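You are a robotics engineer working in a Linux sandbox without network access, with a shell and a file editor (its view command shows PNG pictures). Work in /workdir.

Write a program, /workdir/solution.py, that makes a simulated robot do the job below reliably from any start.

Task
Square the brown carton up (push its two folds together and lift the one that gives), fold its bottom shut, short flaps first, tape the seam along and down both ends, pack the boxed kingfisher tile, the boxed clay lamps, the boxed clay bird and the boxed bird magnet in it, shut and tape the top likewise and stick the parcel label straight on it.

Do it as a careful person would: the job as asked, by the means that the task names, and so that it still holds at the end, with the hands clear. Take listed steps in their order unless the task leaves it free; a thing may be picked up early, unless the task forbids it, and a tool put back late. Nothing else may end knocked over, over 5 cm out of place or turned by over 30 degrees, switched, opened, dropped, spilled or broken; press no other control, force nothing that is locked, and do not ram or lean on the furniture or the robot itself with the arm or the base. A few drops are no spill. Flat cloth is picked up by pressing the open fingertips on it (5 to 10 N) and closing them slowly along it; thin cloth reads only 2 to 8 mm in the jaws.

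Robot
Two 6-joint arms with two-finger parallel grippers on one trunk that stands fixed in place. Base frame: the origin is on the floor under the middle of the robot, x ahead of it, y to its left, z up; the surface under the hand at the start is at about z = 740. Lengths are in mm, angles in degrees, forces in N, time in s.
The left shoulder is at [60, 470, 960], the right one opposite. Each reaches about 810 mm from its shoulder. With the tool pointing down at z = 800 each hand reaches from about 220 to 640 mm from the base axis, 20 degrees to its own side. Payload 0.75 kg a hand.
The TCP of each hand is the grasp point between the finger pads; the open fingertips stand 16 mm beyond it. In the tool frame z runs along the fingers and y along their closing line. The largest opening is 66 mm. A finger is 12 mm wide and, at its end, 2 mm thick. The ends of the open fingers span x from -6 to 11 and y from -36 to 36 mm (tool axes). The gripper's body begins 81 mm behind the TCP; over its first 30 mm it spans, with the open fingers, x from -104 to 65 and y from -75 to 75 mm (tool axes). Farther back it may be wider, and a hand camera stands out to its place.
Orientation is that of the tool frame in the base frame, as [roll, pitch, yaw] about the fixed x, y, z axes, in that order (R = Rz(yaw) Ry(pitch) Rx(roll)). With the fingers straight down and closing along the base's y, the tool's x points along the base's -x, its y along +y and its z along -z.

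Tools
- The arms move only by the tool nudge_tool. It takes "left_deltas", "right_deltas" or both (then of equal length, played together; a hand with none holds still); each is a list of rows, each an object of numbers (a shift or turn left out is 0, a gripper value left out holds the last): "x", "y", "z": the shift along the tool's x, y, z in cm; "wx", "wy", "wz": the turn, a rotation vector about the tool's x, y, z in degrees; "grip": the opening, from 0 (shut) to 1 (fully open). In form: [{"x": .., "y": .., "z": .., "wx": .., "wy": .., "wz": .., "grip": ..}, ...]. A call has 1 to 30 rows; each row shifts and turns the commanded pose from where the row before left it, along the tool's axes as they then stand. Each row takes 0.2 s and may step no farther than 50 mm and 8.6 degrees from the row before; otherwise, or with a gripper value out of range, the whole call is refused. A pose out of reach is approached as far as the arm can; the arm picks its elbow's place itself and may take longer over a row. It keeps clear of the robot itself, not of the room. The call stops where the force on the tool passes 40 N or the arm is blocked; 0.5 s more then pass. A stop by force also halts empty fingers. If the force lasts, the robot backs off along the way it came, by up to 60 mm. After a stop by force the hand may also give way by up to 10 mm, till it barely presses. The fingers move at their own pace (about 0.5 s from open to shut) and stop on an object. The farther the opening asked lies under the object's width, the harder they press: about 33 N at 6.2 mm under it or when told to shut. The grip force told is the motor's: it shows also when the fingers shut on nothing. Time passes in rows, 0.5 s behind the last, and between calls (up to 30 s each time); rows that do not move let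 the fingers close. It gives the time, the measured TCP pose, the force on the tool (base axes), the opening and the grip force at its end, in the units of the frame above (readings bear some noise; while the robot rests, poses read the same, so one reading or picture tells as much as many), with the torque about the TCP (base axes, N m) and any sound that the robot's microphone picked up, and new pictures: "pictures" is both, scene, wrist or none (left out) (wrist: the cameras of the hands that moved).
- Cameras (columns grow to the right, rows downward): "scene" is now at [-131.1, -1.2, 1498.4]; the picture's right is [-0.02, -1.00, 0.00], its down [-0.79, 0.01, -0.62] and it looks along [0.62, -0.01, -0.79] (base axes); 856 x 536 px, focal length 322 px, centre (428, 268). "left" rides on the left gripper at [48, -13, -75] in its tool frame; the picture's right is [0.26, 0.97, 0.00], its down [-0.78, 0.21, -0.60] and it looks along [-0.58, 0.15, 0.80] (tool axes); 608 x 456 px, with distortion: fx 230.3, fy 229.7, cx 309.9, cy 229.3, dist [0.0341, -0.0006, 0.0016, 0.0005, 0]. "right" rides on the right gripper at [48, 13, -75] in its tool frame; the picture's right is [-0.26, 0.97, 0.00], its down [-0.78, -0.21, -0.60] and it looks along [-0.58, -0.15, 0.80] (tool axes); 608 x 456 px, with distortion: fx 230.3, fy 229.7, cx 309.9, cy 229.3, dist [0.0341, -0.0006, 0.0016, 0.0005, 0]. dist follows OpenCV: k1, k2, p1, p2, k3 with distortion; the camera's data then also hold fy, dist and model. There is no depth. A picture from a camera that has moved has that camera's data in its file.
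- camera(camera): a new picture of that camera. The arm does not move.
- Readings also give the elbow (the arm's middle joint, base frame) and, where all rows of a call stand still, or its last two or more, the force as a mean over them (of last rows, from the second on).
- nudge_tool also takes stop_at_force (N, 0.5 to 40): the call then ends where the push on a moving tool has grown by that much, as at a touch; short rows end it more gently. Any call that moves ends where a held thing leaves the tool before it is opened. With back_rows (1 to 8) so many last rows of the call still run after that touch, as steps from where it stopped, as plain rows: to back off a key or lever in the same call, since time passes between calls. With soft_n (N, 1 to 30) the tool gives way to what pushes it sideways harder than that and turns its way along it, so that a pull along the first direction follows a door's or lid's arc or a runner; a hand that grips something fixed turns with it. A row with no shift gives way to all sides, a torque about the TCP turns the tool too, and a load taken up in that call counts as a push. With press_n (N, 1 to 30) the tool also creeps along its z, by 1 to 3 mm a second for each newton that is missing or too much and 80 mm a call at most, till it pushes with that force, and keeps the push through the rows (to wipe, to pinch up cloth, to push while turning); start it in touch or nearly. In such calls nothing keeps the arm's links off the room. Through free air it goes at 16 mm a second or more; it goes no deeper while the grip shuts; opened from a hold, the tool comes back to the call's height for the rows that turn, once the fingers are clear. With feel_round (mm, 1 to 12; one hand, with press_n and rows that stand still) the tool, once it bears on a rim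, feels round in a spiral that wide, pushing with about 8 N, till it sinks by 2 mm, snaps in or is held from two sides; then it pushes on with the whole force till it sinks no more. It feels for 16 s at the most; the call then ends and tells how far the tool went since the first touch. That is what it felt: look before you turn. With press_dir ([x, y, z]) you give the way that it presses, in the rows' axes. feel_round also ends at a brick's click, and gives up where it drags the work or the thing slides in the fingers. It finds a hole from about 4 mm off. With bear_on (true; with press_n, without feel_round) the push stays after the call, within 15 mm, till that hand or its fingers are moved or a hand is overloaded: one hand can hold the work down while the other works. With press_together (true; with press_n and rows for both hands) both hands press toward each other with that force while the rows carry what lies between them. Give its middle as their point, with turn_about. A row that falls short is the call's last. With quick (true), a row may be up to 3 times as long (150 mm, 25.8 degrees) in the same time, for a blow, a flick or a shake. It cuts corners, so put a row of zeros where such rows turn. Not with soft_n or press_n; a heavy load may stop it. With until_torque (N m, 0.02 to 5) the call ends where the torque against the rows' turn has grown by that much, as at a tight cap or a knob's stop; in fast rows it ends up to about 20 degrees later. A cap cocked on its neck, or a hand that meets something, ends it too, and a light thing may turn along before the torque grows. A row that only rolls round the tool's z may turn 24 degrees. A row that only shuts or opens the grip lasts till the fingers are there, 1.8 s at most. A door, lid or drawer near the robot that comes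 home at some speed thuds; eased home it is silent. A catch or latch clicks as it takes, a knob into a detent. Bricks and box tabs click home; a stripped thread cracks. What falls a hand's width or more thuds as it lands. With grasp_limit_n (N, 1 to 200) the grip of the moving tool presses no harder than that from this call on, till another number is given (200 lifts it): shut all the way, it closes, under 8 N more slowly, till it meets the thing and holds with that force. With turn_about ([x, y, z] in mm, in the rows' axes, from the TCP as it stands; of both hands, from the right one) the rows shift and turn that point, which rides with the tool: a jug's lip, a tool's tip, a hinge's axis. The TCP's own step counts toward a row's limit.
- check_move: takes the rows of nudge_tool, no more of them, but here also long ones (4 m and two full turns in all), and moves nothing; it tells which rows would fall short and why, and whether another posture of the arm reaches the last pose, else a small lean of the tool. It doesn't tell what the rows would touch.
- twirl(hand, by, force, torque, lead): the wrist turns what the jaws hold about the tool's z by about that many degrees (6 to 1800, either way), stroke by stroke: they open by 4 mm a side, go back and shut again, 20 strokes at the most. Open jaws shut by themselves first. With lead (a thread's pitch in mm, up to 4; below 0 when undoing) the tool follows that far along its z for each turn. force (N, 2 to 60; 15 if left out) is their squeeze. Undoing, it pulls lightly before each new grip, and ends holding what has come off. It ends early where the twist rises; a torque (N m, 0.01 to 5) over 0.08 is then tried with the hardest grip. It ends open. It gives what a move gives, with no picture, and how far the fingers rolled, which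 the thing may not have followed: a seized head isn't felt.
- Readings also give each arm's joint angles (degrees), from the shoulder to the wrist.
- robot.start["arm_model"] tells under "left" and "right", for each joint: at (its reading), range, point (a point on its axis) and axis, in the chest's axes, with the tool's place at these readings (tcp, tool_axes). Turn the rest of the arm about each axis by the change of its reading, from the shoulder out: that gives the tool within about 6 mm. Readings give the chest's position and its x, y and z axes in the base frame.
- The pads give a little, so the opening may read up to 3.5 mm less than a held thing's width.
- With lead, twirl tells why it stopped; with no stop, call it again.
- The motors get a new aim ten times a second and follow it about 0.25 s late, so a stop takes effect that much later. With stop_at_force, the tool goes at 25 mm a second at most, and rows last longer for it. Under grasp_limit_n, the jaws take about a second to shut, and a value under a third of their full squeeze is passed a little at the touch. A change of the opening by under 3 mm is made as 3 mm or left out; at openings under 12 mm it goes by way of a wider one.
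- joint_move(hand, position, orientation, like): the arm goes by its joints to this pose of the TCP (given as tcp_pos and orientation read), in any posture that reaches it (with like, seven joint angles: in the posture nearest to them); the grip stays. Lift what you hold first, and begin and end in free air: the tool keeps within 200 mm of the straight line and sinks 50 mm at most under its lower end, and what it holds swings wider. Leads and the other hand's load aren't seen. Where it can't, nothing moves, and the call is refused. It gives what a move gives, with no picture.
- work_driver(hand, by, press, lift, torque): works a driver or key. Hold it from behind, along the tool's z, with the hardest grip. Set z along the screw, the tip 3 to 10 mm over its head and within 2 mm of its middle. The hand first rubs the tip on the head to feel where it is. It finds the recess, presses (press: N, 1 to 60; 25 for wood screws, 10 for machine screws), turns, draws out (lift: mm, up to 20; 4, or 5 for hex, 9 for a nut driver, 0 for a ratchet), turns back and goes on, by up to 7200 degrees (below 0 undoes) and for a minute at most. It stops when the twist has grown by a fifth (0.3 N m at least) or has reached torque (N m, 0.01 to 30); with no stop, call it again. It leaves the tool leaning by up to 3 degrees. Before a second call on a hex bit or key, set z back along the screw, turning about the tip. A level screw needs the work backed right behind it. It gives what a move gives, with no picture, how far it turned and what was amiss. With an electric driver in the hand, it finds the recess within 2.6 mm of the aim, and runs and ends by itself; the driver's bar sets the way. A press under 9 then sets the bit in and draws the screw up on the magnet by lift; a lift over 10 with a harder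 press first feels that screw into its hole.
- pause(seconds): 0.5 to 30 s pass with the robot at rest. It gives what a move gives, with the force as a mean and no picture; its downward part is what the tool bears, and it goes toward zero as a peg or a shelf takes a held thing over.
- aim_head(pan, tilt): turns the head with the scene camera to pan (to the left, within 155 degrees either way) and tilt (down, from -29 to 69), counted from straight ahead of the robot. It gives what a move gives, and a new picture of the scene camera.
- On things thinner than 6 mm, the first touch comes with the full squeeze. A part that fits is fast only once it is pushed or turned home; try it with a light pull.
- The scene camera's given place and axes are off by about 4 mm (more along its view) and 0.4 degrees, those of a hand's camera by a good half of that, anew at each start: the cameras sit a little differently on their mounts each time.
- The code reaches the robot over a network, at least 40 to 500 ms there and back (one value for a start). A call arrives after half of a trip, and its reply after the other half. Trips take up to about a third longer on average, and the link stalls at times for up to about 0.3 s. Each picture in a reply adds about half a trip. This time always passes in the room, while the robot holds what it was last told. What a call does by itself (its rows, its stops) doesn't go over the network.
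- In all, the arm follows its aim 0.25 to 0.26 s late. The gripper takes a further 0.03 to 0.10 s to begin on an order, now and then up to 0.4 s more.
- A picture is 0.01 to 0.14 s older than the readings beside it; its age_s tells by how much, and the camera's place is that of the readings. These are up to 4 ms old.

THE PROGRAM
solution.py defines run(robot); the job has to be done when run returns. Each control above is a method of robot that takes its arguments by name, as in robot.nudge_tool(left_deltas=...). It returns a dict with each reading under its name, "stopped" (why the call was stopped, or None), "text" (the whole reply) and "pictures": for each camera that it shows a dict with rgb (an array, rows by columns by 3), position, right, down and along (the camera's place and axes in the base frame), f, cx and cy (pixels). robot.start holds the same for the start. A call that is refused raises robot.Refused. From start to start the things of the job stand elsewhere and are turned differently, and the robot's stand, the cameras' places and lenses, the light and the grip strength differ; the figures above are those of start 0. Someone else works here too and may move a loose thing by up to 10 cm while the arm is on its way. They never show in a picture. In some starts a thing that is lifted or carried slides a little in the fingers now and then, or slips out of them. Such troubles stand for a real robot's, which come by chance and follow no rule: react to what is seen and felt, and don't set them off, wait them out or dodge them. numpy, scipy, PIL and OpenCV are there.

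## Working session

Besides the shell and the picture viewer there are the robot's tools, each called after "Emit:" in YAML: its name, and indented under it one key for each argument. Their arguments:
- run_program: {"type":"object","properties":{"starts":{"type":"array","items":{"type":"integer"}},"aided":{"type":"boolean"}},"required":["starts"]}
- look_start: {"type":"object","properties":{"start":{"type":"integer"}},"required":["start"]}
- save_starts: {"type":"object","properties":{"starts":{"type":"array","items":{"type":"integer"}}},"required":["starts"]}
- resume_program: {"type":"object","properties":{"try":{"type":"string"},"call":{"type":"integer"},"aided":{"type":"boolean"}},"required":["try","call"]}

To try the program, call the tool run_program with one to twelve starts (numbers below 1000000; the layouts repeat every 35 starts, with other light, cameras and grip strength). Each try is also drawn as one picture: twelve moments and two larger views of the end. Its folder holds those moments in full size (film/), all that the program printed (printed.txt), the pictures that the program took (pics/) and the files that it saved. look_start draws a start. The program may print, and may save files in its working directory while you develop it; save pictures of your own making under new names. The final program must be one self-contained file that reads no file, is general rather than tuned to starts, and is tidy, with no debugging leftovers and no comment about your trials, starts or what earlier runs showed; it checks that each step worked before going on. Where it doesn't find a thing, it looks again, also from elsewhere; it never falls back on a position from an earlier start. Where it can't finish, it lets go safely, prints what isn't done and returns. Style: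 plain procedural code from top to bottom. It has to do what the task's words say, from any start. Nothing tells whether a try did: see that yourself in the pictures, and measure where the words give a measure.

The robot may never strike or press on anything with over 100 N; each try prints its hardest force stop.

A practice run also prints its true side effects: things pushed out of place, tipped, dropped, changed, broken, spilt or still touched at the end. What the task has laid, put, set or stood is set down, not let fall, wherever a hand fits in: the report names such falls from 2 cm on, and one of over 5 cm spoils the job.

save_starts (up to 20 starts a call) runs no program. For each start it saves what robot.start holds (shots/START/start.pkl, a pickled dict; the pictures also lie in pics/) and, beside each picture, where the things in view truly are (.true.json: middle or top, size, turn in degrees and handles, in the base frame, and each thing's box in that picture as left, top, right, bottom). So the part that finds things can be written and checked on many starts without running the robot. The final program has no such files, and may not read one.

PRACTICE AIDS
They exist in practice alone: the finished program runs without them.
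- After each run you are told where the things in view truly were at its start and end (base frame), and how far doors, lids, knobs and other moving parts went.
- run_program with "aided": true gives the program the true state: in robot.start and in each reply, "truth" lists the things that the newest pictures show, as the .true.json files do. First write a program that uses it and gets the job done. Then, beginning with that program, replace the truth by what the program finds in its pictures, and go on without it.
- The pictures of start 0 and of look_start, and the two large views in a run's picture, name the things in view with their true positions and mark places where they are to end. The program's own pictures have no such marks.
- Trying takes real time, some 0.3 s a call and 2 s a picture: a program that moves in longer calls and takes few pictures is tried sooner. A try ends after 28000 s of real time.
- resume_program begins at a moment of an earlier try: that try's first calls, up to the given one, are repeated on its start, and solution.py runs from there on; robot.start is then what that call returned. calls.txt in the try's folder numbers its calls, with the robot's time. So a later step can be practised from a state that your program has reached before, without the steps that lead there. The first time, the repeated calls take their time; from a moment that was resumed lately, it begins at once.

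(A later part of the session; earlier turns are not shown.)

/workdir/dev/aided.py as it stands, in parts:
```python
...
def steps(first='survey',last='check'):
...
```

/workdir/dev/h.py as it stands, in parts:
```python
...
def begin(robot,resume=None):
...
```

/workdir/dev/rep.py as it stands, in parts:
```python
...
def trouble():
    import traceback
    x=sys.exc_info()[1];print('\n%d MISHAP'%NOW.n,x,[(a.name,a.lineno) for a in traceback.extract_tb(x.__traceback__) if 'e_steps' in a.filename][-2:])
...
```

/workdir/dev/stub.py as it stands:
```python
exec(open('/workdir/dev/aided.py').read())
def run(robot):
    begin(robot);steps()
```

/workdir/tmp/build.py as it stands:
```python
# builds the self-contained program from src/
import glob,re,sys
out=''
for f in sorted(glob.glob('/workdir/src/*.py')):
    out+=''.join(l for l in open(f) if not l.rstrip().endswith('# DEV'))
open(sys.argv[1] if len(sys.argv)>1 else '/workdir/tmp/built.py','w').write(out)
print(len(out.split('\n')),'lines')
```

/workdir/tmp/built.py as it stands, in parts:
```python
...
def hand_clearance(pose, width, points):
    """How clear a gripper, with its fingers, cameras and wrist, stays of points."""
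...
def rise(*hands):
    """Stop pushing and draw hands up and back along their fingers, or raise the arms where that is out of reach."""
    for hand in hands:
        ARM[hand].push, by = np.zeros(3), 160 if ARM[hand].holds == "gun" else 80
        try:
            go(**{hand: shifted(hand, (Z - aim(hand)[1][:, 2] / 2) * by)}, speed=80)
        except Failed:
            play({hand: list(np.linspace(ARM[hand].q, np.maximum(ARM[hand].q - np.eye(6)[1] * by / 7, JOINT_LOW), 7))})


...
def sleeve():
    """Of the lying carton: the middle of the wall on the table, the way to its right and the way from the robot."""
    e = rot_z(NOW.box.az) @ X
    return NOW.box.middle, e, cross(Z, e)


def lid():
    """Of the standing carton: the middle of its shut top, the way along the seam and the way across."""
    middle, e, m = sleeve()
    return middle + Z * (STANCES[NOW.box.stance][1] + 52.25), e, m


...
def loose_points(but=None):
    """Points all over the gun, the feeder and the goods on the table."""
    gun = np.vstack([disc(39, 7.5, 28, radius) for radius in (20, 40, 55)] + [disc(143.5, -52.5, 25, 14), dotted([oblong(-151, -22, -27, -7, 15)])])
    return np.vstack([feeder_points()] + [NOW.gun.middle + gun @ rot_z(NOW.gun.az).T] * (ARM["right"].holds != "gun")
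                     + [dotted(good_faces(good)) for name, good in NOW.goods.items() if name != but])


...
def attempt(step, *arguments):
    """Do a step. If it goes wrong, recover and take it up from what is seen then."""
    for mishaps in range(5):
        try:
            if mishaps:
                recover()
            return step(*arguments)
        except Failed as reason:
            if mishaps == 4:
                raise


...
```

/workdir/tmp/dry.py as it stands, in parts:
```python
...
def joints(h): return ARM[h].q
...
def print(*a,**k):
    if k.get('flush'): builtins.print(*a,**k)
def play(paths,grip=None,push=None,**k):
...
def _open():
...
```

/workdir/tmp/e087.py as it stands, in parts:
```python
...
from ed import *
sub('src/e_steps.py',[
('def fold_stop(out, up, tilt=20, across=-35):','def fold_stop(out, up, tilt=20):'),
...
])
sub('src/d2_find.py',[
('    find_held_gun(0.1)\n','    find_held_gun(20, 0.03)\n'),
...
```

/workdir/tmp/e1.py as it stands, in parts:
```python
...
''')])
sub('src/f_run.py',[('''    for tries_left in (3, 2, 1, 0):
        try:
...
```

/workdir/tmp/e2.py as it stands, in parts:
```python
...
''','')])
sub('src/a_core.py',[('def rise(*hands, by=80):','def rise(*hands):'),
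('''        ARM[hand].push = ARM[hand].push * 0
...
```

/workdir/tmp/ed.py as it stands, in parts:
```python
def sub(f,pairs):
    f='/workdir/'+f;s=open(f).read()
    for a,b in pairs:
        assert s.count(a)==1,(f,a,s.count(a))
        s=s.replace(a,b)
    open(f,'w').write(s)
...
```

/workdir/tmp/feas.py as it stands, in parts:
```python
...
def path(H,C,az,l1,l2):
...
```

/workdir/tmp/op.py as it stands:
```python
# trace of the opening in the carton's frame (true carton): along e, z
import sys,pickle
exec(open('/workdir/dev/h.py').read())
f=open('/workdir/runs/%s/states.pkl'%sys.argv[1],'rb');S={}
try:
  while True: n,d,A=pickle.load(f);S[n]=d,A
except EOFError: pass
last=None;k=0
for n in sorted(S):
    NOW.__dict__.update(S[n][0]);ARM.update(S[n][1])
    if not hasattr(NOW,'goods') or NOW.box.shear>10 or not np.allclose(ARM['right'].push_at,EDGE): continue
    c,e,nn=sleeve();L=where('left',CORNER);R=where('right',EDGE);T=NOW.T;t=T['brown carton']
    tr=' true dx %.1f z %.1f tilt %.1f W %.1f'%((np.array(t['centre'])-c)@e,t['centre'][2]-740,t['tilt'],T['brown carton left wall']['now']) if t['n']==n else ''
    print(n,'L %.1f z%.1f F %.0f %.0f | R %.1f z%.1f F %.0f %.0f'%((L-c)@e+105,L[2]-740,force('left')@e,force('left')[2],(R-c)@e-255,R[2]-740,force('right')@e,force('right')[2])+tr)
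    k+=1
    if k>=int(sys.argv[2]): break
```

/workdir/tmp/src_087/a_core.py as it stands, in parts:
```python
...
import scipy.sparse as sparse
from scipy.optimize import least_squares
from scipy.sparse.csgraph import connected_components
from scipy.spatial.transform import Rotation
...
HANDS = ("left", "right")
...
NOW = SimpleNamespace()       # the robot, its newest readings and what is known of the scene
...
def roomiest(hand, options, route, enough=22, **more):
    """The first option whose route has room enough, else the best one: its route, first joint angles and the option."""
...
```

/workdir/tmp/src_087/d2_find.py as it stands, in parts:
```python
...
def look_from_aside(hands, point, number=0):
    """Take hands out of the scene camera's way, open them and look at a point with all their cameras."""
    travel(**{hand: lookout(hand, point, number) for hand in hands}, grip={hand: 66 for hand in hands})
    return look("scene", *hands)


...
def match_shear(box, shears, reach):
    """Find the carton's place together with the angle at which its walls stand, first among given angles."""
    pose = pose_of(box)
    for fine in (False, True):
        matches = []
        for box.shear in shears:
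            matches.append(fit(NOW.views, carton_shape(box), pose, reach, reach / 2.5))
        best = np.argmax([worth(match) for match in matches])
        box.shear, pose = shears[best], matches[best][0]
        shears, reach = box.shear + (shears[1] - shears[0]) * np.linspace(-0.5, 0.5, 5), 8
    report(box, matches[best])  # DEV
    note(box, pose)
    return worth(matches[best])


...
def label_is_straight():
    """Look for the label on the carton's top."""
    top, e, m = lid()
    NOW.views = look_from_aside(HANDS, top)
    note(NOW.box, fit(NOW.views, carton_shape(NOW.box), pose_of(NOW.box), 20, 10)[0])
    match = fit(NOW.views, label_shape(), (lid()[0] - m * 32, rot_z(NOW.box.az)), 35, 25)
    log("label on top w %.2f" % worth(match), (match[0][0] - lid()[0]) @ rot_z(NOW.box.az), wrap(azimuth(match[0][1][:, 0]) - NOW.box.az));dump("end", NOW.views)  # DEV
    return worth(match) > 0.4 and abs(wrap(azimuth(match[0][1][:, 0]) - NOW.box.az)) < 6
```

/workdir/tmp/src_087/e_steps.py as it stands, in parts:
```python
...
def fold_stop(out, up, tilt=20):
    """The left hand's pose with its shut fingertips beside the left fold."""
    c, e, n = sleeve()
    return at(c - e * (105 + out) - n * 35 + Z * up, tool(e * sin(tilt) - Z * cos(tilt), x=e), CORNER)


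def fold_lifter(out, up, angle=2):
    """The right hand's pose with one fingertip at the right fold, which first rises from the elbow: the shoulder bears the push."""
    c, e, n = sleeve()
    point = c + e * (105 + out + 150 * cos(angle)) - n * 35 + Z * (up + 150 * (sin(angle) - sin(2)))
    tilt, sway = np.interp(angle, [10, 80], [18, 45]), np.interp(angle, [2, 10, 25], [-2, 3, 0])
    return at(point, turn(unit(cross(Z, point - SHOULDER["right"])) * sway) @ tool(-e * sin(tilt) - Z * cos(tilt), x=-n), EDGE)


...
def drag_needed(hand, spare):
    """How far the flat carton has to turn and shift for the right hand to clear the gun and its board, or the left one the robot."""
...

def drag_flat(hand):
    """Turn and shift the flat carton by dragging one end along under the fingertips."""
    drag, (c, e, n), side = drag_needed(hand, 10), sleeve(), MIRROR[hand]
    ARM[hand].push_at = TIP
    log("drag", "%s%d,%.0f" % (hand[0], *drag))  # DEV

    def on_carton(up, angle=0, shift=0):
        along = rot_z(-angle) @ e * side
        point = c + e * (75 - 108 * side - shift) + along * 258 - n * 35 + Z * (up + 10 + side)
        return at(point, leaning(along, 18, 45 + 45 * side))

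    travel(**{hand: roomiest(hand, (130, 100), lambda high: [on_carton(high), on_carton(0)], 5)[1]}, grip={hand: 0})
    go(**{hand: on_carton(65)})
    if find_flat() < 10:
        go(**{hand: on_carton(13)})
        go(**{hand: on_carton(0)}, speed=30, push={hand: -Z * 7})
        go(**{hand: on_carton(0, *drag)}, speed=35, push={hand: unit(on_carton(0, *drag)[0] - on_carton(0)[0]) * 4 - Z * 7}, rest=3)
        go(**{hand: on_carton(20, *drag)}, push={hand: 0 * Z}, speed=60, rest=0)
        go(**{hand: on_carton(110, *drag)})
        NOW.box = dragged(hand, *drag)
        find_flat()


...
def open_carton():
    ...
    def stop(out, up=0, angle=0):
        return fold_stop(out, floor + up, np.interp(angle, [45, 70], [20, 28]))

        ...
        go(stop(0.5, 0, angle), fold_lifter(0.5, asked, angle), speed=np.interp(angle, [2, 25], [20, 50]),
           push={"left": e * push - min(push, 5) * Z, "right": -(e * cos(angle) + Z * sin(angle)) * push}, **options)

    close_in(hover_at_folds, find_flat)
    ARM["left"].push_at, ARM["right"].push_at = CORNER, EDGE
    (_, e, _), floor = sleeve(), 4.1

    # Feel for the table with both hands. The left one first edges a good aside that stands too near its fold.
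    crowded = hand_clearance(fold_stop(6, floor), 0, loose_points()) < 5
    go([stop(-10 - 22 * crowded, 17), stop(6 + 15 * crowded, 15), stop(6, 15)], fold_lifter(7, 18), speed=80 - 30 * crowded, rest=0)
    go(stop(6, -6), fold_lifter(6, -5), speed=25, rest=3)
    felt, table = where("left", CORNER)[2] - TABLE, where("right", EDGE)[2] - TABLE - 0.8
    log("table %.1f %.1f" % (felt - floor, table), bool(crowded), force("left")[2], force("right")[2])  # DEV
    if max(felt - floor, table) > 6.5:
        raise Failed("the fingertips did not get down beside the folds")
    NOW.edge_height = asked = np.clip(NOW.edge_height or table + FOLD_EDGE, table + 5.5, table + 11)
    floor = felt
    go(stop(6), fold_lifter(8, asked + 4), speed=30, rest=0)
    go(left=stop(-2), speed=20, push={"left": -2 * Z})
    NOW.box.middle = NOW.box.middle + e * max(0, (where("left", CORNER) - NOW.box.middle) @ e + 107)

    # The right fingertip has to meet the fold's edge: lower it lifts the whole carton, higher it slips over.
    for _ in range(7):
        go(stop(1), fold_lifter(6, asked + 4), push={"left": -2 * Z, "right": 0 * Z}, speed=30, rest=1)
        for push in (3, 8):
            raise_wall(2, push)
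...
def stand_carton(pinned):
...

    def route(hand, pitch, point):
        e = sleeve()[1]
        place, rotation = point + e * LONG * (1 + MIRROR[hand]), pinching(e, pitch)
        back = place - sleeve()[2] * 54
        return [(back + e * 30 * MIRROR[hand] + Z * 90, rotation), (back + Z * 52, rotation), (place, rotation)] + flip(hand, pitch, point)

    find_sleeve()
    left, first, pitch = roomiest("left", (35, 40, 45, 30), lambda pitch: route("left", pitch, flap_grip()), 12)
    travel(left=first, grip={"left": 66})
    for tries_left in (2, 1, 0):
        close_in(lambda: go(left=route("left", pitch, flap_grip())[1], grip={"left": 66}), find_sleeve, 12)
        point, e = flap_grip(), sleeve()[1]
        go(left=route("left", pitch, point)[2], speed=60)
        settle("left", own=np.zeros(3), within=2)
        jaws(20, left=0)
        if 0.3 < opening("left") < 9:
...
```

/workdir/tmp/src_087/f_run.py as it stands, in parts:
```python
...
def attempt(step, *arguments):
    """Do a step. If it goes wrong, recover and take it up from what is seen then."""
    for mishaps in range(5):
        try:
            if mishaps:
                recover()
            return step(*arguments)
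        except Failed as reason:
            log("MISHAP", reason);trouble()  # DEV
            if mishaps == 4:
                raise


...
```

View /workdir/tmp/a.png

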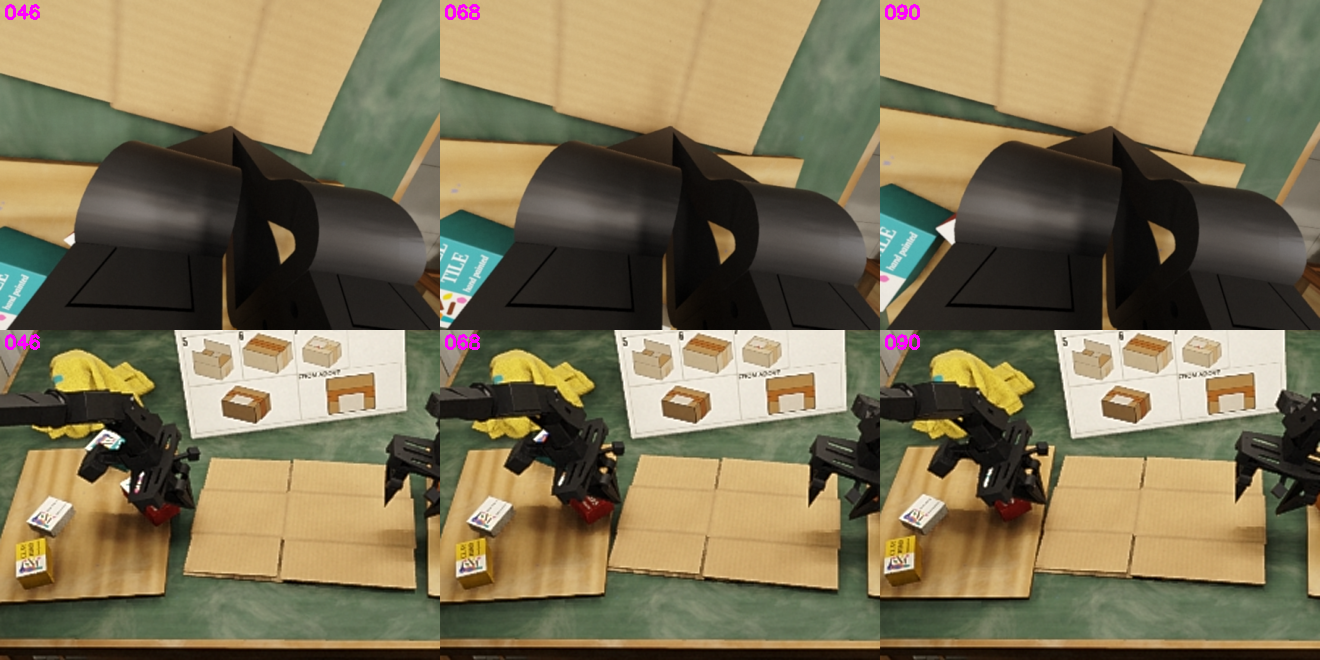

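```bash
cd /workdir && cat > tmp/e088.py <<'EOF'
import sys;sys.path.insert(0,'/workdir/tmp')
from ed import *
sub('src/e_steps.py',[
('def drag_flat(hand):','def drag_flat(hand, *drag):'),
('''    drag, (c, e, n), side = drag_needed(hand, 10), sleeve(), MIRROR[hand]
''','''    (c, e, n), side = sleeve(), MIRROR[hand]
'''),
('            drag_flat(hand)\n','            drag_flat(hand, *drag_needed(hand, 10))\n'),
('''    crowded = hand_clearance(fold_stop(6, floor), 0, loose_points()) < 5
    go([stop(-10 - 22 * crowded, 17), stop(6 + 15 * crowded, 15), stop(6, 15)], fold_lifter(7, 18), speed=80 - 30 * crowded, rest=0)
''','''    crowded = hand_clearance(fold_stop(6, floor), 0, loose_points()) < 8
    if crowded:
        go(left=[stop(-32, 19), stop(36, 19)], speed=50)
    go([stop(-10, 17), stop(6, 15)], fold_lifter(7, 18), speed=80, rest=0)
'''),
('''    if max(felt - floor, table) > 6.5:
        raise''','''    if max(felt - floor, table) > 6.5:
        if felt - floor > 6.5:  # the carton lies too near the goods' board
            rise(*HANDS)
            drag_flat("left", 0, -20)
        raise'''),
])
sub('src/f_run.py',[
('''            if mishaps == 4:
''','''            play({hand: [joints(hand)] for hand in HANDS}, push={hand: 0 * Z for hand in HANDS})  # both hands let up together
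            if mishaps == 4:
'''),
])
EOF
python tmp/e088.py && cat > dev/aided_tail.py <<'EOF'
EOF
cat > solution.py <<'EOF'
exec(open('/workdir/dev/aided.py').read())
def run(robot):
    begin(robot,('087_start161',85));steps('stand','stand')
EOF
sed -n 84,88p runs/087_start161/calls.txt | cut -c1-120; python tmp/dry.py 5 21 24 | cut -c1-150
```

```text
84 135.6 s camera
85 135.7 s camera
86 154.3 s nudge_tool
87 156.0 s nudge_tool
88 156.1 s camera
5 [481.  15.] G11.1 ['crowded'] 
21 [484.  43.] G11.1 ['r0,15', 'crowded'] label:r=5[  36.  -39.  145.  138.  -47. -170.]
24 [399. 105.] G11.3 ['l8,0', 'r0,10', 'crowded'] label:r=5[  57.  -42.  146.  135.  -57. -170.]
```

Emit:
resume_program:
  try: "runs/087_start161"
  call: 85
  aided: true

```text
start 161: the program ran to its end; ended at 375 s after 137 calls; force stops 0; side effects: none; picture: runs/088_start161/film.png
truly, at the start (base frame, mm): brown carton middle [484.0, 43.0, 742.0], turned -93.0 degrees; boxed kingfisher tile middle [618.0, 317.0, 765.0], turned -116.0 degrees; brown carton inside top [439.0, 45.0, 818.0], turned -93.0 degrees; boxed clay lamps middle [507.0, 236.0, 767.0], turned -136.0 degrees; boxed clay bird middle [371.0, 388.0, 770.0], turned 18.0 degrees; boxed bird magnet middle [467.0, 391.0, 763.0], turned -22.0 degrees; parcel label middle [467.0, -425.0, 827.0], turned -98.0 degrees; brown carton back bottom flap middle [388.0, -103.0, 751.0], turned to 0.0 degrees (shut 90.0, open 0.0); brown carton front bottom flap middle [395.0, 47.0, 742.0], turned to 0.0 degrees (shut 90.0, open 0.0); brown carton left bottom flap middle [400.0, 77.0, 748.0], turned to 0.0 degrees (shut 90.0, open 0.0); brown carton back wall middle [476.0, -107.0, 751.0], turned to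 178.0 degrees (shut 90.0, open 0.0); order ware board middle [482.0, 335.0, 746.0], turned -86.0 degrees; brown carton left wall middle [485.0, 73.0, 748.0], turned to 2.0 degrees (shut 90.0, open 0.0); brown carton back top flap middle [565.0, -111.0, 751.0], turned to 0.0 degrees (shut 90.0, open 0.0); brown carton front top flap middle [572.0, 39.0, 742.0], turned to 0.0 degrees (shut 90.0, open 0.0); brown carton left top flap middle [570.0, 69.0, 748.0], turned to 0.0 degrees (shut 90.0, open 0.0)
truly, at the end (base frame, mm): brown carton middle [310.0, 19.0, 866.0], turned -88.0 degrees; boxed kingfisher tile middle [620.0, 324.0, 765.0], turned -119.0 degrees; brown carton inside top [387.0, 21.0, 911.0], turned -88.0 degrees; boxed clay lamps middle [524.0, 293.0, 767.0], turned -151.0 degrees; boxed clay bird middle [376.0, 406.0, 770.0], turned 15.0 degrees; boxed bird magnet middle [472.0, 404.0, 763.0], turned -25.0 degrees; parcel label middle [467.0, -425.0, 827.0], turned -98.0 degrees; brown carton left bottom flap middle [384.0, 124.0, 951.0], turned to 0.8 degrees (shut 90.0, open 0.0); brown carton right bottom flap middle [390.0, -89.0, 951.0], turned to 0.4 degrees (shut 90.0, open 0.0); brown carton left wall middle [384.0, 125.0, 866.0], turned to 87.4 degrees (shut 90.0, open 0.0); brown carton right wall middle [390.0, -89.0, 866.0], turned to 87.4 degrees (shut 90.0, open 0.0); brown carton front bottom flap middle [310.0, 19.0, 955.0], turned to 0.3 degrees (shut 90.0, open 0.0); brown carton back bottom flap middle [464.0, 17.0, 955.0], turned to -0.0 degrees (shut 90.0, open 0.0); blue tape gun middle [479.0, -293.0, 781.0], turned -8.0 degrees; brown carton right top flap middle [390.0, -89.0, 782.0], turned to 0.2 degrees (shut 90.0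, open 0.0); brown carton left top flap middle [384.0, 125.0, 782.0], turned to 0.1 degrees (shut 90.0, open 0.0)
truly, parts that move: brown carton back bottom flap turns from 90 (shut) to 0 (open) degrees: 0 at the start, 0 to 0 on the way, -0 at the end; brown carton front bottom flap turns from 90 (shut) to 0 (open) degrees: 0 at the start, 0 to 0.3 on the way, 0.3 at the end; brown carton left bottom flap turns from 90 (shut) to 0 (open) degrees: 0 at the start, -0.6 to 2.4 on the way, 0.8 at the end; brown carton back wall turns from 90 (shut) to 0 (open) degrees: 178 at the start, 45 to 178 on the way, 92.6 at the end; brown carton left wall turns from 90 (shut) to 0 (open) degrees: 2 at the start, 2 to 135 on the way, 87.4 at the end; brown carton back top flap turns from 90 (shut) to 0 (open) degrees: 0 at the start, 0 to 0 on the way, 0 at the end; brown carton front top flap turns from 90 (shut) to 0 (open) degrees: 0 at the start, 0 to 0.3 on the way, 0.3 at the end; brown carton left top flap turns from 90 (shut) to 0 (open) degrees: 0 at the start, 0 to 0.1 on the way, 0.1 at the end

113 MISHAP the fingertips did not get down beside the folds [('open_carton', 125)]

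150 MISHAP the fold did not give [('open_carton', 163)]
stand:222 ALL OK []
```

```bash
cd /workdir && grep -E "table|edge off|span|MISHAP|drag|find_flat" runs/088_start161/log.txt | cut -c1-150; python tmp/op.py 088_start161 100 | awk '$1>=132 && $1<=151 || $1>=163 && $1<=180'
```

```text
 90 find_flat sleeve sh2 w 0.65 (0.41) at [485 105] -93 moved [ 0 26] 2 carton err [-8.   3.8] 0.8 tilt 0
 95 find_flat sleeve sh2 w 0.67 (0.43) at [486 105] -94 moved [1 0] -0 carton err [-7.   3.8] 0.4 tilt 0
 98 table 10.9 0.5 True 22.38 16.03
100 drag l0,-20
105 find_flat sleeve sh2 w 0.66 (0.42) at [486 107] -93 moved [0 2] 1 carton err [-7.5  5.3] 1.0 tilt 0
113 find_flat sleeve sh2 w 0.66 (0.42) at [487  86] -93 moved [ 2 -1] 0 carton err [-8.   5.4] 1.2 tilt 0
113 MISHAP the fingertips did not get down beside the folds
126 find_flat sleeve sh2 w 0.67 (0.43) at [488  85] -93 moved [2 0] -0 carton err [-7.5  4.9] 1.0 tilt 0
129 table -0.5 0.3 True 14.22 16.64
134 edge off 1.7 s360.5
137 edge off -1.0 s360.9
147 span 359.9 -> 360.8 push 26
150 MISHAP the fold did not give
163 find_flat sleeve sh2 w 0.67 (0.43) at [486  86] -92 moved [0 0] 0 carton err [-7.9  4. ] 0.5 tilt 0
166 table -0.8 0.4 True 13.56 13.89
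171 edge off 0.5 s361.1
181 span 359.7 -> 355.0 push 26
132 L -1.4 z4.2 F 1 -0 | R 7.4 z10.9 F 3 0 true dx 4.5 z 2.0 tilt 0.0 W 2.0
133 L -1.0 z4.1 F -1 4 | R -0.2 z8.9 F 7 4 true dx 4.5 z 2.0 tilt 0.0 W 2.0
134 L -0.9 z4.1 F -7 6 | R -0.4 z8.9 F 13 6 true dx 4.5 z 2.0 tilt 0.0 W 2.0
135 L -1.4 z4.2 F 3 1 | R 5.3 z7.9 F -4 -3 true dx 4.5 z 2.0 tilt 0.0 W 2.0
136 L -1.2 z4.0 F -2 0 | R 0.2 z6.0 F 7 4 true dx 4.5 z 2.0 tilt 0.0 W 2.0
137 L -1.2 z4.0 F -7 3 | R -0.2 z6.1 F 12 3 true dx 4.5 z 2.0 tilt 0.0 W 2.0
138 L -1.2 z4.0 F -14 4 | R -0.5 z6.2 F 19 5 true dx 3.5 z 2.0 tilt 0.0 W 2.0
139 L -1.1 z4.1 F -16 4 | R -0.8 z6.2 F 23 5 true dx 3.5 z 2.0 tilt 0.0 W 2.0
140 L -1.2 z4.1 F -20 5 | R -1.1 z6.2 F 28 5 true dx 3.5 z 2.0 tilt 0.0 W 2.0
141 L -1.4 z4.1 F -23 4 | R -1.4 z6.1 F 30 6 true dx 3.5 z 2.0 tilt 0.0 W 2.0
142 L -1.5 z4.2 F -25 5 | R -1.7 z6.0 F 32 4 true dx 2.5 z 2.0 tilt 0.0 W 2.0
143 L -1.9 z4.5 F -25 4 | R -2.1 z12.1 F 31 1 true dx 3.5 z 4.0 tilt 1.0 W 2.0
144 L -2.1 z4.5 F -23 3 | R -2.3 z17.1 F 28 2 true dx 3.5 z 5.0 tilt 2.0 W 2.0
145 L -2.0 z4.5 F -20 2 | R -2.3 z21.2 F 21 -3 true dx 3.6 z 6.0 tilt 2.0 W 2.0
146 L -2.2 z4.3 F -17 1 | R -2.5 z31.0 F 12 -2 true dx 3.6 z 9.0 tilt 4.0 W 2.0
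147 L -2.7 z4.2 F -14 4 | R -5.0 z52.0 F 12 -0 true dx 2.6 z 16.0 tilt 7.0 W 2.0
148 L -2.9 z4.0 F -7 2 | R -3.3 z38.0 F 11 1 true dx 2.6 z 11.0 tilt 5.0 W 2.0
149 L -2.9 z4.0 F -6 1 | R -2.2 z20.6 F 9 1 true dx 2.5 z 6.0 tilt 2.0 W 2.0
150 L -1.9 z3.9 F -5 1 | R -1.3 z3.6 F 1 -0 true dx 3.6 z 2.0 tilt 0.0 W 2.0
151 L -2.6 z4.2 F 2 -3 | R -0.9 z1.5 F -1 1 true dx 3.6 z 2.0 tilt 0.0 W 2.0
163 L 9.1 z58.5 F -0 1 | R 5.1 z74.0 F -1 2 true dx 4.1 z 2.0 tilt 0.0 W 2.0
164 L -35.9 z22.2 F 2 -3 | R 4.9 z72.9 F -0 2 true dx 3.7 z 2.0 tilt 0.0 W 2.0
165 L -5.6 z19.3 F 2 -2 | R 5.6 z15.9 F -1 2 true dx 3.7 z 2.0 tilt 0.0 W 2.0
166 L -6.3 z3.3 F -6 14 | R 4.5 z1.2 F 7 14 true dx 3.7 z 2.0 tilt 0.0 W 2.0
167 L -6.5 z4.3 F 2 -3 | R 7.4 z10.3 F -2 -3 true dx 3.7 z 2.0 tilt 0.0 W 2.0
168 L -4.9 z3.8 F -8 10 | R 7.6 z10.5 F -3 -3 true dx 3.7 z 2.0 tilt 0.0 W 2.0
169 L -2.0 z4.6 F 1 -1 | R 6.4 z12.0 F 3 -0 true dx 4.7 z 2.0 tilt 0.0 W 2.0
170 L -1.2 z4.8 F -2 1 | R -0.0 z8.7 F 7 4 true dx 4.8 z 2.0 tilt 0.0 W 2.0
171 L -1.5 z4.5 F -8 2 | R -0.5 z9.0 F 13 5 true dx 3.7 z 2.0 tilt 0.0 W 2.0
172 L -1.8 z4.5 F -14 3 | R -1.3 z9.1 F 19 5 true dx 2.7 z 2.0 tilt 0.0 W 2.0
173 L -1.8 z4.5 F -19 3 | R -1.6 z9.1 F 24 5 true dx 2.7 z 2.0 tilt 0.0 W 2.0
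174 L -1.9 z4.4 F -22 2 | R -2.0 z9.2 F 28 5 true dx 2.7 z 2.0 tilt 0.0 W 2.0
175 L -2.2 z4.4 F -24 3 | R -2.3 z9.2 F 30 6 true dx 2.7 z 2.0 tilt 0.0 W 2.0
176 L -2.5 z4.3 F -25 2 | R -2.8 z9.2 F 31 5 true dx 1.7 z 2.0 tilt 0.0 W 2.0
177 L -2.8 z4.4 F -24 -0 | R -3.2 z15.0 F 29 2 true dx 1.8 z 2.0 tilt 0.0 W 4.0
178 L -2.9 z4.3 F -23 1 | R -3.9 z21.1 F 27 2 true dx 1.8 z 2.0 tilt 0.0 W 6.4
179 L -2.9 z4.2 F -20 3 | R -4.9 z28.1 F 21 -1 true dx 1.8 z 2.0 tilt 0.0 W 9.2
180 L -2.0 z4.5 F -16 -0 | R -5.2 z38.4 F 11 -1 true dx 3.8 z 2.0 tilt 0.0 W 13.1
```

```bash
cd /workdir && sed -i 's/table + 5.5, table + 11)/table + 7, table + 11)/' src/e_steps.py && cat tmp/cl.py && python tmp/cl.py 087_start115 312 322; python tmp/cl.py 087_start115 350 360; python dev/pic.py 087_start115 312:s 321:s 325:s 321:l 321:r 359:s; for s in 94 145 152 164 166 170; do echo "== $s"; grep -E " tape \[|clasp|label on top" runs/087_start$s/log.txt | cut -c1-80 | tr '\n' ';'; echo; done
```

```text
exec(open('/workdir/tmp/why.py').read())
S=load(sys.argv[1])
for n in range(int(sys.argv[2]),int(sys.argv[3])+1):
    if n not in S: continue
    put(S,n);T=NOW.T.get('brown carton')
    print(n,*['%s tip %s miss %s F %s'%(h[0],where(h,TIP),miss(h),force(h)) for h in HANDS],'|',T and (np.round(T['centre']),T['yaw'],T['n']))
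312 l tip [353. 353. 876.] miss [-2.  0. -1.] F [ 1. -0.  3.] r tip [384.  47. 878.] miss [-1. -1.  1.] F [0. 0. 2.] | (array([377., 202., 895.]), -86.0, 312)
313 l tip [354. 350. 875.] miss [-4. -0. -3.] F [-4. -1.  2.] r tip [383.  44. 876.] miss [-0. -1. -2.] F [ 4.  4. -3.] | (array([377., 202., 895.]), -86.0, 313)
314 l tip [356. 320. 816.] miss [-4.  0. -2.] F [-2.  1.  3.] r tip [381.  72. 818.] miss [ 1. -4.  0.] F [-2. -4.  3.] | (array([377., 202., 895.]), -86.0, 314)
315 l tip [359. 308. 815.] miss [-2.  2. -3.] F [-4.  8.  4.] r tip [382.  87. 817.] miss [ 2. -3. -1.] F [ -3. -11.   3.] | (array([386., 205., 895.]), -81.0, 315)
316 l tip [359. 307. 815.] miss [-2.  2. -3.] F [-5.  9.  6.] r tip [382.  87. 817.] miss [ 3. -3. -1.] F [ -2. -14.   3.] | (array([387., 205., 895.]), -81.0, 316)
317 l tip [357. 306. 800.] miss [3. 1. 5.] F [-6. 12. 14.] r tip [358.  85. 791.] miss [ 4. -4. -3.] F [ -5. -16.   3.] | (array([364., 201., 896.]), -90.0, 317)
318 l tip [353. 324. 796.] miss [-1. -2.  1.] F [ 3. -0. -1.] r tip [355.  69. 790.] miss [ 1.  0. -4.] F [ 4.  5. -4.] | (array([362., 200., 895.]), -90.0, 318)
319 l tip [353. 324. 796.] miss [-1. -2.  1.] F [ 2. -1. -1.] r tip [355.  69. 790.] miss [ 1.  0. -4.] F [ 5.  6. -4.] | (array([362., 200., 895.]), -90.0, 319)
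320 l tip [353. 324. 796.] miss [-1. -2.  1.] F [ 2. -1. -1.] r tip [355.  69. 790.] miss [ 1.  0. -4.] F [ 5.  6. -4.] | (array([362., 200., 895.]), -90.0, 320)
321 l tip [353. 324. 796.] miss [-1. -2.  1.] F [ 2. -1. -1.] r tip [355.  69. 790.] miss [ 1.  0. -4.] F [ 5.  6. -4.] | (array([362., 200., 895.]), -90.0, 321)
322 l tip [354. 350. 853.] miss [-0. -0. -2.] F [-1. -1. -3.] r tip [353.  44. 850.] miss [-1. -0. -4.] F [ 4.  5. -3.] | (array([362., 200., 895.]), -90.0, 322)
350 l tip [357. 352. 877.] miss [-2. -0. -1.] F [ 1.  1. -0.] r tip [357.  45. 879.] miss [ 1. -1.  1.] F [-2. -3.  2.] | (array([362., 200., 895.]), -90.0, 350)
351 l tip [355. 351. 876.] miss [-4. -0. -2.] F [-3.  0.  1.] r tip [359.  44. 878.] miss [ 1. -0.  0.] F [1. 3. 0.] | (array([362., 200., 895.]), -90.0, 351)
352 l tip [358. 320. 816.] miss [-2. -0. -1.] F [-2.  1.  3.] r tip [359.  75. 817.] miss [ 1. -0. -0.] F [-1. -4.  2.] | (array([362., 200., 895.]), -90.0, 352)
353 l tip [355. 306. 813.] miss [-5.  0. -5.] F [-6. 14.  3.] r tip [366.  84. 818.] miss [ 7. -6.  1.] F [ -1. -17.   6.] | (array([366., 199., 895.]), -88.0, 353)
354 l tip [355. 306. 814.] miss [-4.  0. -4.] F [-4. 17.  4.] r tip [367.  84. 818.] miss [ 8. -5.  0.] F [ -2. -23.   7.] | (array([366., 199., 896.]), -87.0, 354)
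355 l tip [356. 309. 796.] miss [2. 4. 1.] F [-1. 12.  4.] r tip [357.  87. 798.] miss [ 3. -1.  3.] F [ -7. -17.   5.] | (array([427., 202., 807.]), -90.0, 355)
356 l tip [352. 324. 794.] miss [-3. -1. -1.] F [ 4. -0. -3.] r tip [353.  68. 792.] miss [-1. -1. -3.] F [ 6.  7. -3.] | (array([414., 197., 792.]), -90.0, 356)
357 l tip [352. 324. 794.] miss [-3. -1. -1.] F [ 4. -0. -2.] r tip [353.  68. 792.] miss [-1. -1. -3.] F [ 6.  7. -3.] | (array([414., 197., 792.]), -90.0, 357)
358 l tip [352. 324. 794.] miss [-3. -1. -1.] F [ 4. -0. -2.] r tip [353.  68. 792.] miss [-1. -1. -3.] F [ 6.  7. -3.] | (array([414., 197., 792.]), -90.0, 358)
359 l tip [352. 324. 794.] miss [-3. -1. -1.] F [ 4. -0. -2.] r tip [353.  68. 792.] miss [-1. -1. -3.] F [ 6.  7. -3.] | (array([414., 197., 792.]), -90.0, 359)
360 l tip [351. 350. 854.] miss [-3. -1. -1.] F [-1. -0. -3.] r tip [355.  43. 853.] miss [ 1. -0. -2.] F [ 6.  6. -2.] | (array([414., 197., 792.]), -90.0, 360)
== 94
183 clasp push 0.8 drift 2.0;301 clasp push 0.3 drift 1.0;309 tape [100. 100. 100.];322 clasp push 6.8 drift 0.0;341 clasp push 6.7 drift -1.0;358 clasp push 2.8 drift 1.5;549 clasp push 3.6 drift 4.4;683 clasp push 3.3 drift -1.0;691 tape [  0. 100. 100.];695 tape [  0. 100. 100.];711 clasp push 3.6 drift -6.0;731 clasp push 3.2 drift -1.4;749 clasp push 3.4 drift 3.3;884 clasp push 3.3 drift 1.5;892 tape [100. 100. 100.];935 label on top w 0.89 [ -0.4 -35.9   0. ] 2.3203354732626735;
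== 145
127 clasp push 2.9 drift 1.7;237 clasp push 2.6 drift -1.5;245 tape [100. 100. 100.];258 clasp push 8.1 drift 2.0;276 clasp push 8.0 drift -1.0;456 clasp push 5.7 drift 3.1;569 clasp push 5.4 drift 1.5;577 tape [100. 100. 100.];628 label on top w 0.89 [  9.4 -32.1   0. ] 0.4640670946525347;
== 152
135 clasp push 0.9 drift -2.1;243 clasp push 2.2 drift 2.0;251 tape [100. 100. 100.];264 clasp push 5.4 drift 0.5;282 clasp push 5.1 drift -0.5;299 clasp push 2.0 drift -2.5;478 clasp push 3.5 drift 0.1;591 clasp push 4.7 drift -2.5;599 tape [100. 100. 100.];643 label on top w 0.88 [ -4.1 -35.    0. ] -1.3922012839576041;
== 164
185 clasp push 0.9 drift 1.8;295 clasp push 1.2 drift 1.5;303 tape [100. 100. 100.];316 clasp push 6.9 drift 0.0;335 clasp push 6.8 drift 0.5;352 clasp push 2.9 drift -0.5;528 clasp push 3.8 drift 4.0;668 clasp push 4.5 drift 1.0;676 tape [100. 100. 100.];726 label on top w 0.90 [  4.3 -35.4   0. ] 1.8562683786101388;
== 166
145 clasp push 2.8 drift 0.4;259 clasp push 2.5 drift -0.5;267 tape [100. 100. 100.];280 clasp push 8.4 drift 0.0;298 clasp push 7.8 drift 0.0;315 clasp push 4.2 drift 0.5;491 clasp push 5.2 drift 2.8;604 clasp push 5.3 drift 1.5;612 tape [100. 100. 100.];661 label on top w 0.82 [  9.1 -27.5   0. ] 0.9281341893050694;
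== 170
125 clasp push 1.5 drift 2.8;235 clasp push 0.7 drift 1.5;243 tape [100. 100. 100.];256 clasp push 7.2 drift 0.0;275 clasp push 7.1 drift -0.5;292 clasp push 3.2 drift 0.0;473 clasp push 5.0 drift 0.0;588 clasp push 4.7 drift 1.5;598 tape [100. 100. 100.];644 label on top w 0.91 [  5.6 -36.    0. ] 1.3922012839576041;
```

View /workdir/tmp/a.png

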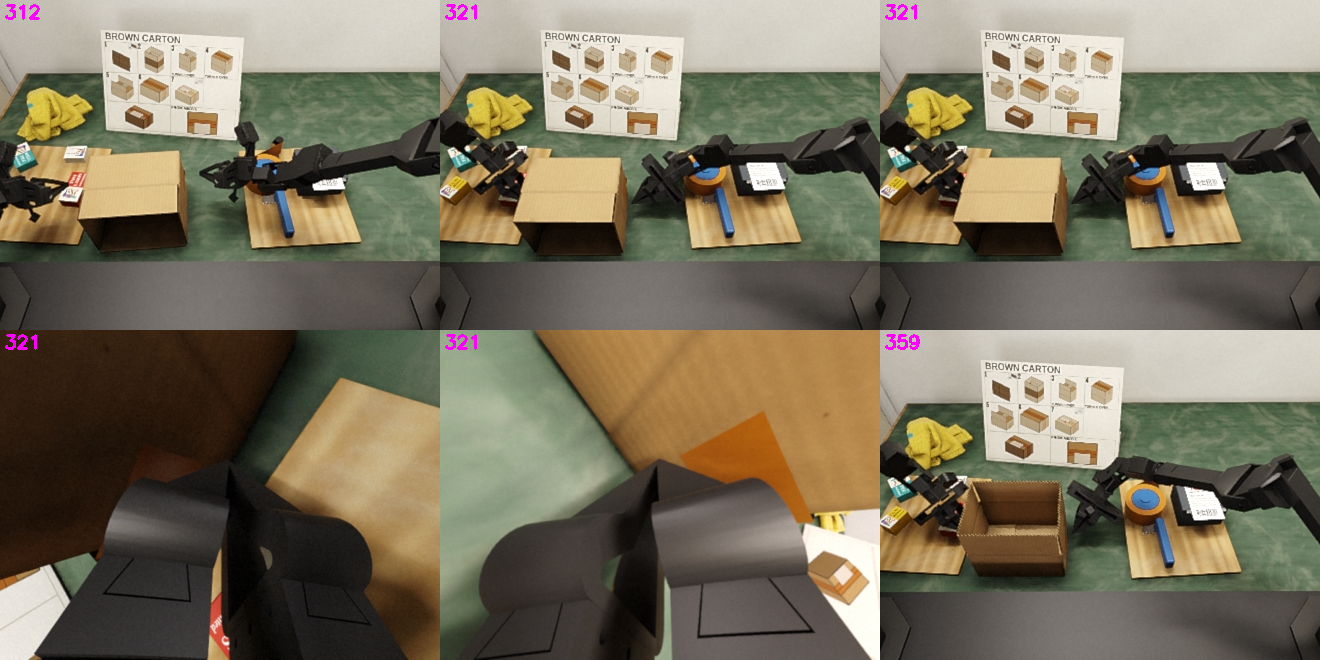

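```bash
cd /workdir && cat > tmp/e089.py <<'EOF'
import sys;sys.path.insert(0,'/workdir/tmp')
from ed import *
sub('src/f_run.py',[
('''        except Failed as reason:
            log("MISHAP", reason);trouble()  # DEV
''','''        except Failed:
            log("MISHAP", sys.exc_info()[1]);trouble()  # DEV
'''),
('''    except Failed as reason:
        print("Stopped:", reason)
''','''    except Exception as reason:  # whatever ends the job, the hands let go safely
        print("Stopped:", reason)
'''),
])
EOF
python tmp/e089.py && cat > tmp/lint.py <<'EOF'
import ast,sys,builtins,symtable
src=open(sys.argv[1]).read();top=symtable.symtable(src,'s','exec')
G={s.get_name() for s in top.get_symbols() if s.is_assigned() or s.is_imported() or s.is_namespace()}
used=set()
def walk(t):
    for s in t.get_symbols():
        n=s.get_name()
        if s.is_global() and s.is_referenced():
            used.add(n)
            if n not in G and not hasattr(builtins,n): print('undefined',n,'in',t.get_name())
    for c in t.get_children(): walk(c)
walk(top)
print('unused globals',G-used-{'run'})
for f in ast.walk(ast.parse(src)):
    if isinstance(f,ast.FunctionDef):
        st={n.id for n in ast.walk(f) if isinstance(n,ast.Name) and isinstance(n.ctx,ast.Store)}|{a.arg for a in f.args.args}
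        ld={n.id for n in ast.walk(f) if isinstance(n,ast.Name) and isinstance(n.ctx,ast.Load)}
        if st-ld-{'_'}: print('unused in',f.name,st-ld-{'_'})
print('longest',max(map(len,src.split('\n'))),'prints',[l.strip() for l in src.split('\n') if 'print(' in l],'open(' in src.replace('is_open(','').replace('_open(',''))
EOF
python tmp/build.py && python tmp/lint.py tmp/built.py; grep -n "#" tmp/built.py | grep -v "\-\-\-\-" | cut -c1-190; sed -n '/^def attempt/,$p' tmp/built.py
```

```text
2301 lines
unused globals {'least_squares', 'pack'}
unused in match_shear {'fine'}
unused in label_is_straight {'e'}
unused in stand_carton {'left'}
longest 165 prints ['print("The", hand, "hand could not be cleared:", reason)', 'print("Stopped:", reason)', 'print("Not done:", ", ".join(NOW.flaws + undone))'] False
18:TIP = np.array([0, 0, 16.0])  # between the fingertips, tool axes
19:NOW = SimpleNamespace()       # the robot, its newest readings and what is known of the scene
20:ARM = {}                      # per hand: calibration, aim and command
101:FRICTION = np.array([0.12, 0.5, 0.1, 0.13, 0.12, 0.15])  # lag of each joint, degrees
102:FRICTION_PER_LOAD = 0.075                                # further lag per N m
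103:SAG = np.array([0, 0.17, 0.09, 0.5, 0.25, 0])            # degrees per N m of the arm's weight
104:GIVE = np.array([0.35, 0.235, 0.155, 0.85, 0.45, 1.5])   # degrees per N m of outer load
105:PLATFORM = (175.0, 833.0)                                # its front edge and its top
106:BODY = np.array([[-5, y, -95, 30] for y in (-55, 0, 55)]  # balls that cover the hand: x, y, z, radius
499:                   [5, -24, 156, 77, 42, 59], [-48, -35, 155, 51, 56, 63]], float)  # varied postures over the table
501:                "right": [0.25] * 3 + [2.5] * 3 + [2] * 6}  # turn and shift on the mount, then the joints' offsets
658:LONG, WIDE, FLAP = 106.75, 76.75, 76.0  # from the carton's middle to its walls' middle planes; a flap's length
659:STANCES = {"sleeve": (True, 78.5, 0), "bottom up": (False, 126.5, 0),  # lying, height of the middle, angle of the far flaps
661:GUN_GRIP, GUN_ROLLER = np.array([-38, -17, -9.0]), np.array([141.5, -50.5, 0])  # gun axes: x to its head, z up as it lies
664:SHOULDER_LOAD = {-1: 11.05, 1: 11.6}  # N m that it still lifts: against the tape's pull at the first end, freely at the last
665:BOARD, BOARD_BESIDE_LABEL = TABLE + 12, 201  # its top; from the middle of the label on the feeder to its left edge
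666:FOLD_EDGE = 8.6  # height of the flat carton's right fold over the table
667:GOODS = {"kingfisher tile": SimpleNamespace(size=(85, 54, 26), colour="teal", place=(-60, 0)),  # place: along and across the carton
807:           "orange": (18, 46, 0.62, 1, 0.25, 1), "card": (22, 52, 0.25, 0.8, 0.15, 1)}  # ranges of hue, saturation, value
1307:CORNER, EDGE = np.array([6, 0, 16.0]), np.array([0, -33, 16.0])  # of the shut left fingertips, of the open right one
1389:    # Feel for the table with both hands. The left one first edges a good aside that stands too near its fold.
1397:        if felt - floor > 6.5:  # the carton lies too near the goods' board
1407:    # The right fingertip has to meet the fold's edge: lower it lifts the whole carton, higher it slips over.
1671:    for _ in range(2):  # hands that stop short of their aims press the harder
1751:    before, after = (118.75, 78.5) if first else (78.5, 60.0)  # the hands' height over the table
1858:    pivot_gun_to(min(gun_pitch(), 50))  # a gun that hangs steeper comes level as its head touches
1928:    for stroke in [rolled] + dabs:  # where the tape's pull pries the jaws too far, the drawn tape is dabbed on
2260:            play({hand: [joints(hand)] for hand in HANDS}, push={hand: 0 * Z for hand in HANDS})  # both hands let up together
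2296:    except Exception as reason:  # whatever ends the job, the hands let go safely
def attempt(step, *arguments):
    """Do a step. If it goes wrong, recover and take it up from what is seen then."""
    for mishaps in range(5):
        try:
            if mishaps:
                recover()
            return step(*arguments)
        except Failed:
            play({hand: [joints(hand)] for hand in HANDS}, push={hand: 0 * Z for hand in HANDS})  # both hands let up together
            if mishaps == 4:
                raise


def let_go():
    """Lay what the hands hold back where it was taken."""
    for hand in HANDS:
        try:
            rise(hand)
            if ARM[hand].holds == "gun":
                return_gun()
            elif ARM[hand].holds:
                over, there = ARM[hand].taken
                travel(**{hand: over})
                go(**{hand: there}, speed=50)
                jaws(**{hand: opening(hand) + 10})
                rise(hand)
        except Failed as reason:
            print("The", hand, "hand could not be cleared:", reason)


JOB = ([("find the things", lambda: find_all(survey())), ("square the carton up", square_up), ("fold the bottom shut", fold_flaps),
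        ("tape the bottom", lambda: tape_seam(roll_place())), ("turn the carton over", turn_over), ("open the top", open_top)]
       + [("pack the boxed " + name, pack, name) for name in GOODS]
       + [("fold the top shut", fold_flaps), ("tape the top", lambda: tape_seam(work_place())), ("stick the label on", label_parcel),
          ("look the label over", check_label)])


def run(robot):
    wake(robot)
    NOW.flaws, undone = [], [name for name, *_ in JOB]
    try:
        for name, *step in JOB:
            attempt(*step)
            undone.remove(name)
    except Exception as reason:  # whatever ends the job, the hands let go safely
        print("Stopped:", reason)
        let_go()
    if NOW.flaws + undone:
        print("Not done:", ", ".join(NOW.flaws + undone))grep: warning: stray \ before -
grep: warning: stray \ before -
grep: warning: stray \ before -
```

```bash
cd /workdir && cat > tmp/e089b.py <<'EOF'
import sys;sys.path.insert(0,'/workdir/tmp')
from ed import *
sub('src/a_core.py',[('from scipy.optimize import least_squares\n','')])
sub('src/d2_find.py',[('    for fine in (False, True):\n','    for _ in range(2):\n'),
('''    top, e, m = lid()
    NOW.views = look_from_aside(HANDS, top)''','''    top, _, m = lid()
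    NOW.views = look_from_aside(HANDS, top)''')])
sub('src/e_steps.py',[('    left, first, pitch = roomiest("left", (35, 40','    _, first, pitch = roomiest("left", (35, 40')])
EOF
python tmp/e089b.py && python tmp/build.py solution.py && python tmp/lint.py solution.py && python -c "
import importlib.util as u;s=u.spec_from_file_location('s','/workdir/solution.py');m=u.module_from_spec(s);s.loader.exec_module(m);print([j[0] for j in m.JOB])" && LEANS= TURN=1 sh tmp/alldry.sh | grep -c FAIL; rm -rf tmp/src_089; cp -r src tmp/src_089; cp solution.py tmp/solution_089.py
```

```text
2300 lines
unused globals {'pack'}
longest 165 prints ['print("The", hand, "hand could not be cleared:", reason)', 'print("Stopped:", reason)', 'print("Not done:", ", ".join(NOW.flaws + undone))'] False
['find the things', 'square the carton up', 'fold the bottom shut', 'tape the bottom', 'turn the carton over', 'open the top', 'pack the boxed kingfisher tile', 'pack the boxed clay lamps', 'pack the boxed clay bird', 'pack the boxed bird magnet', 'fold the top shut', 'tape the top', 'stick the label on', 'look the label over']
0
```

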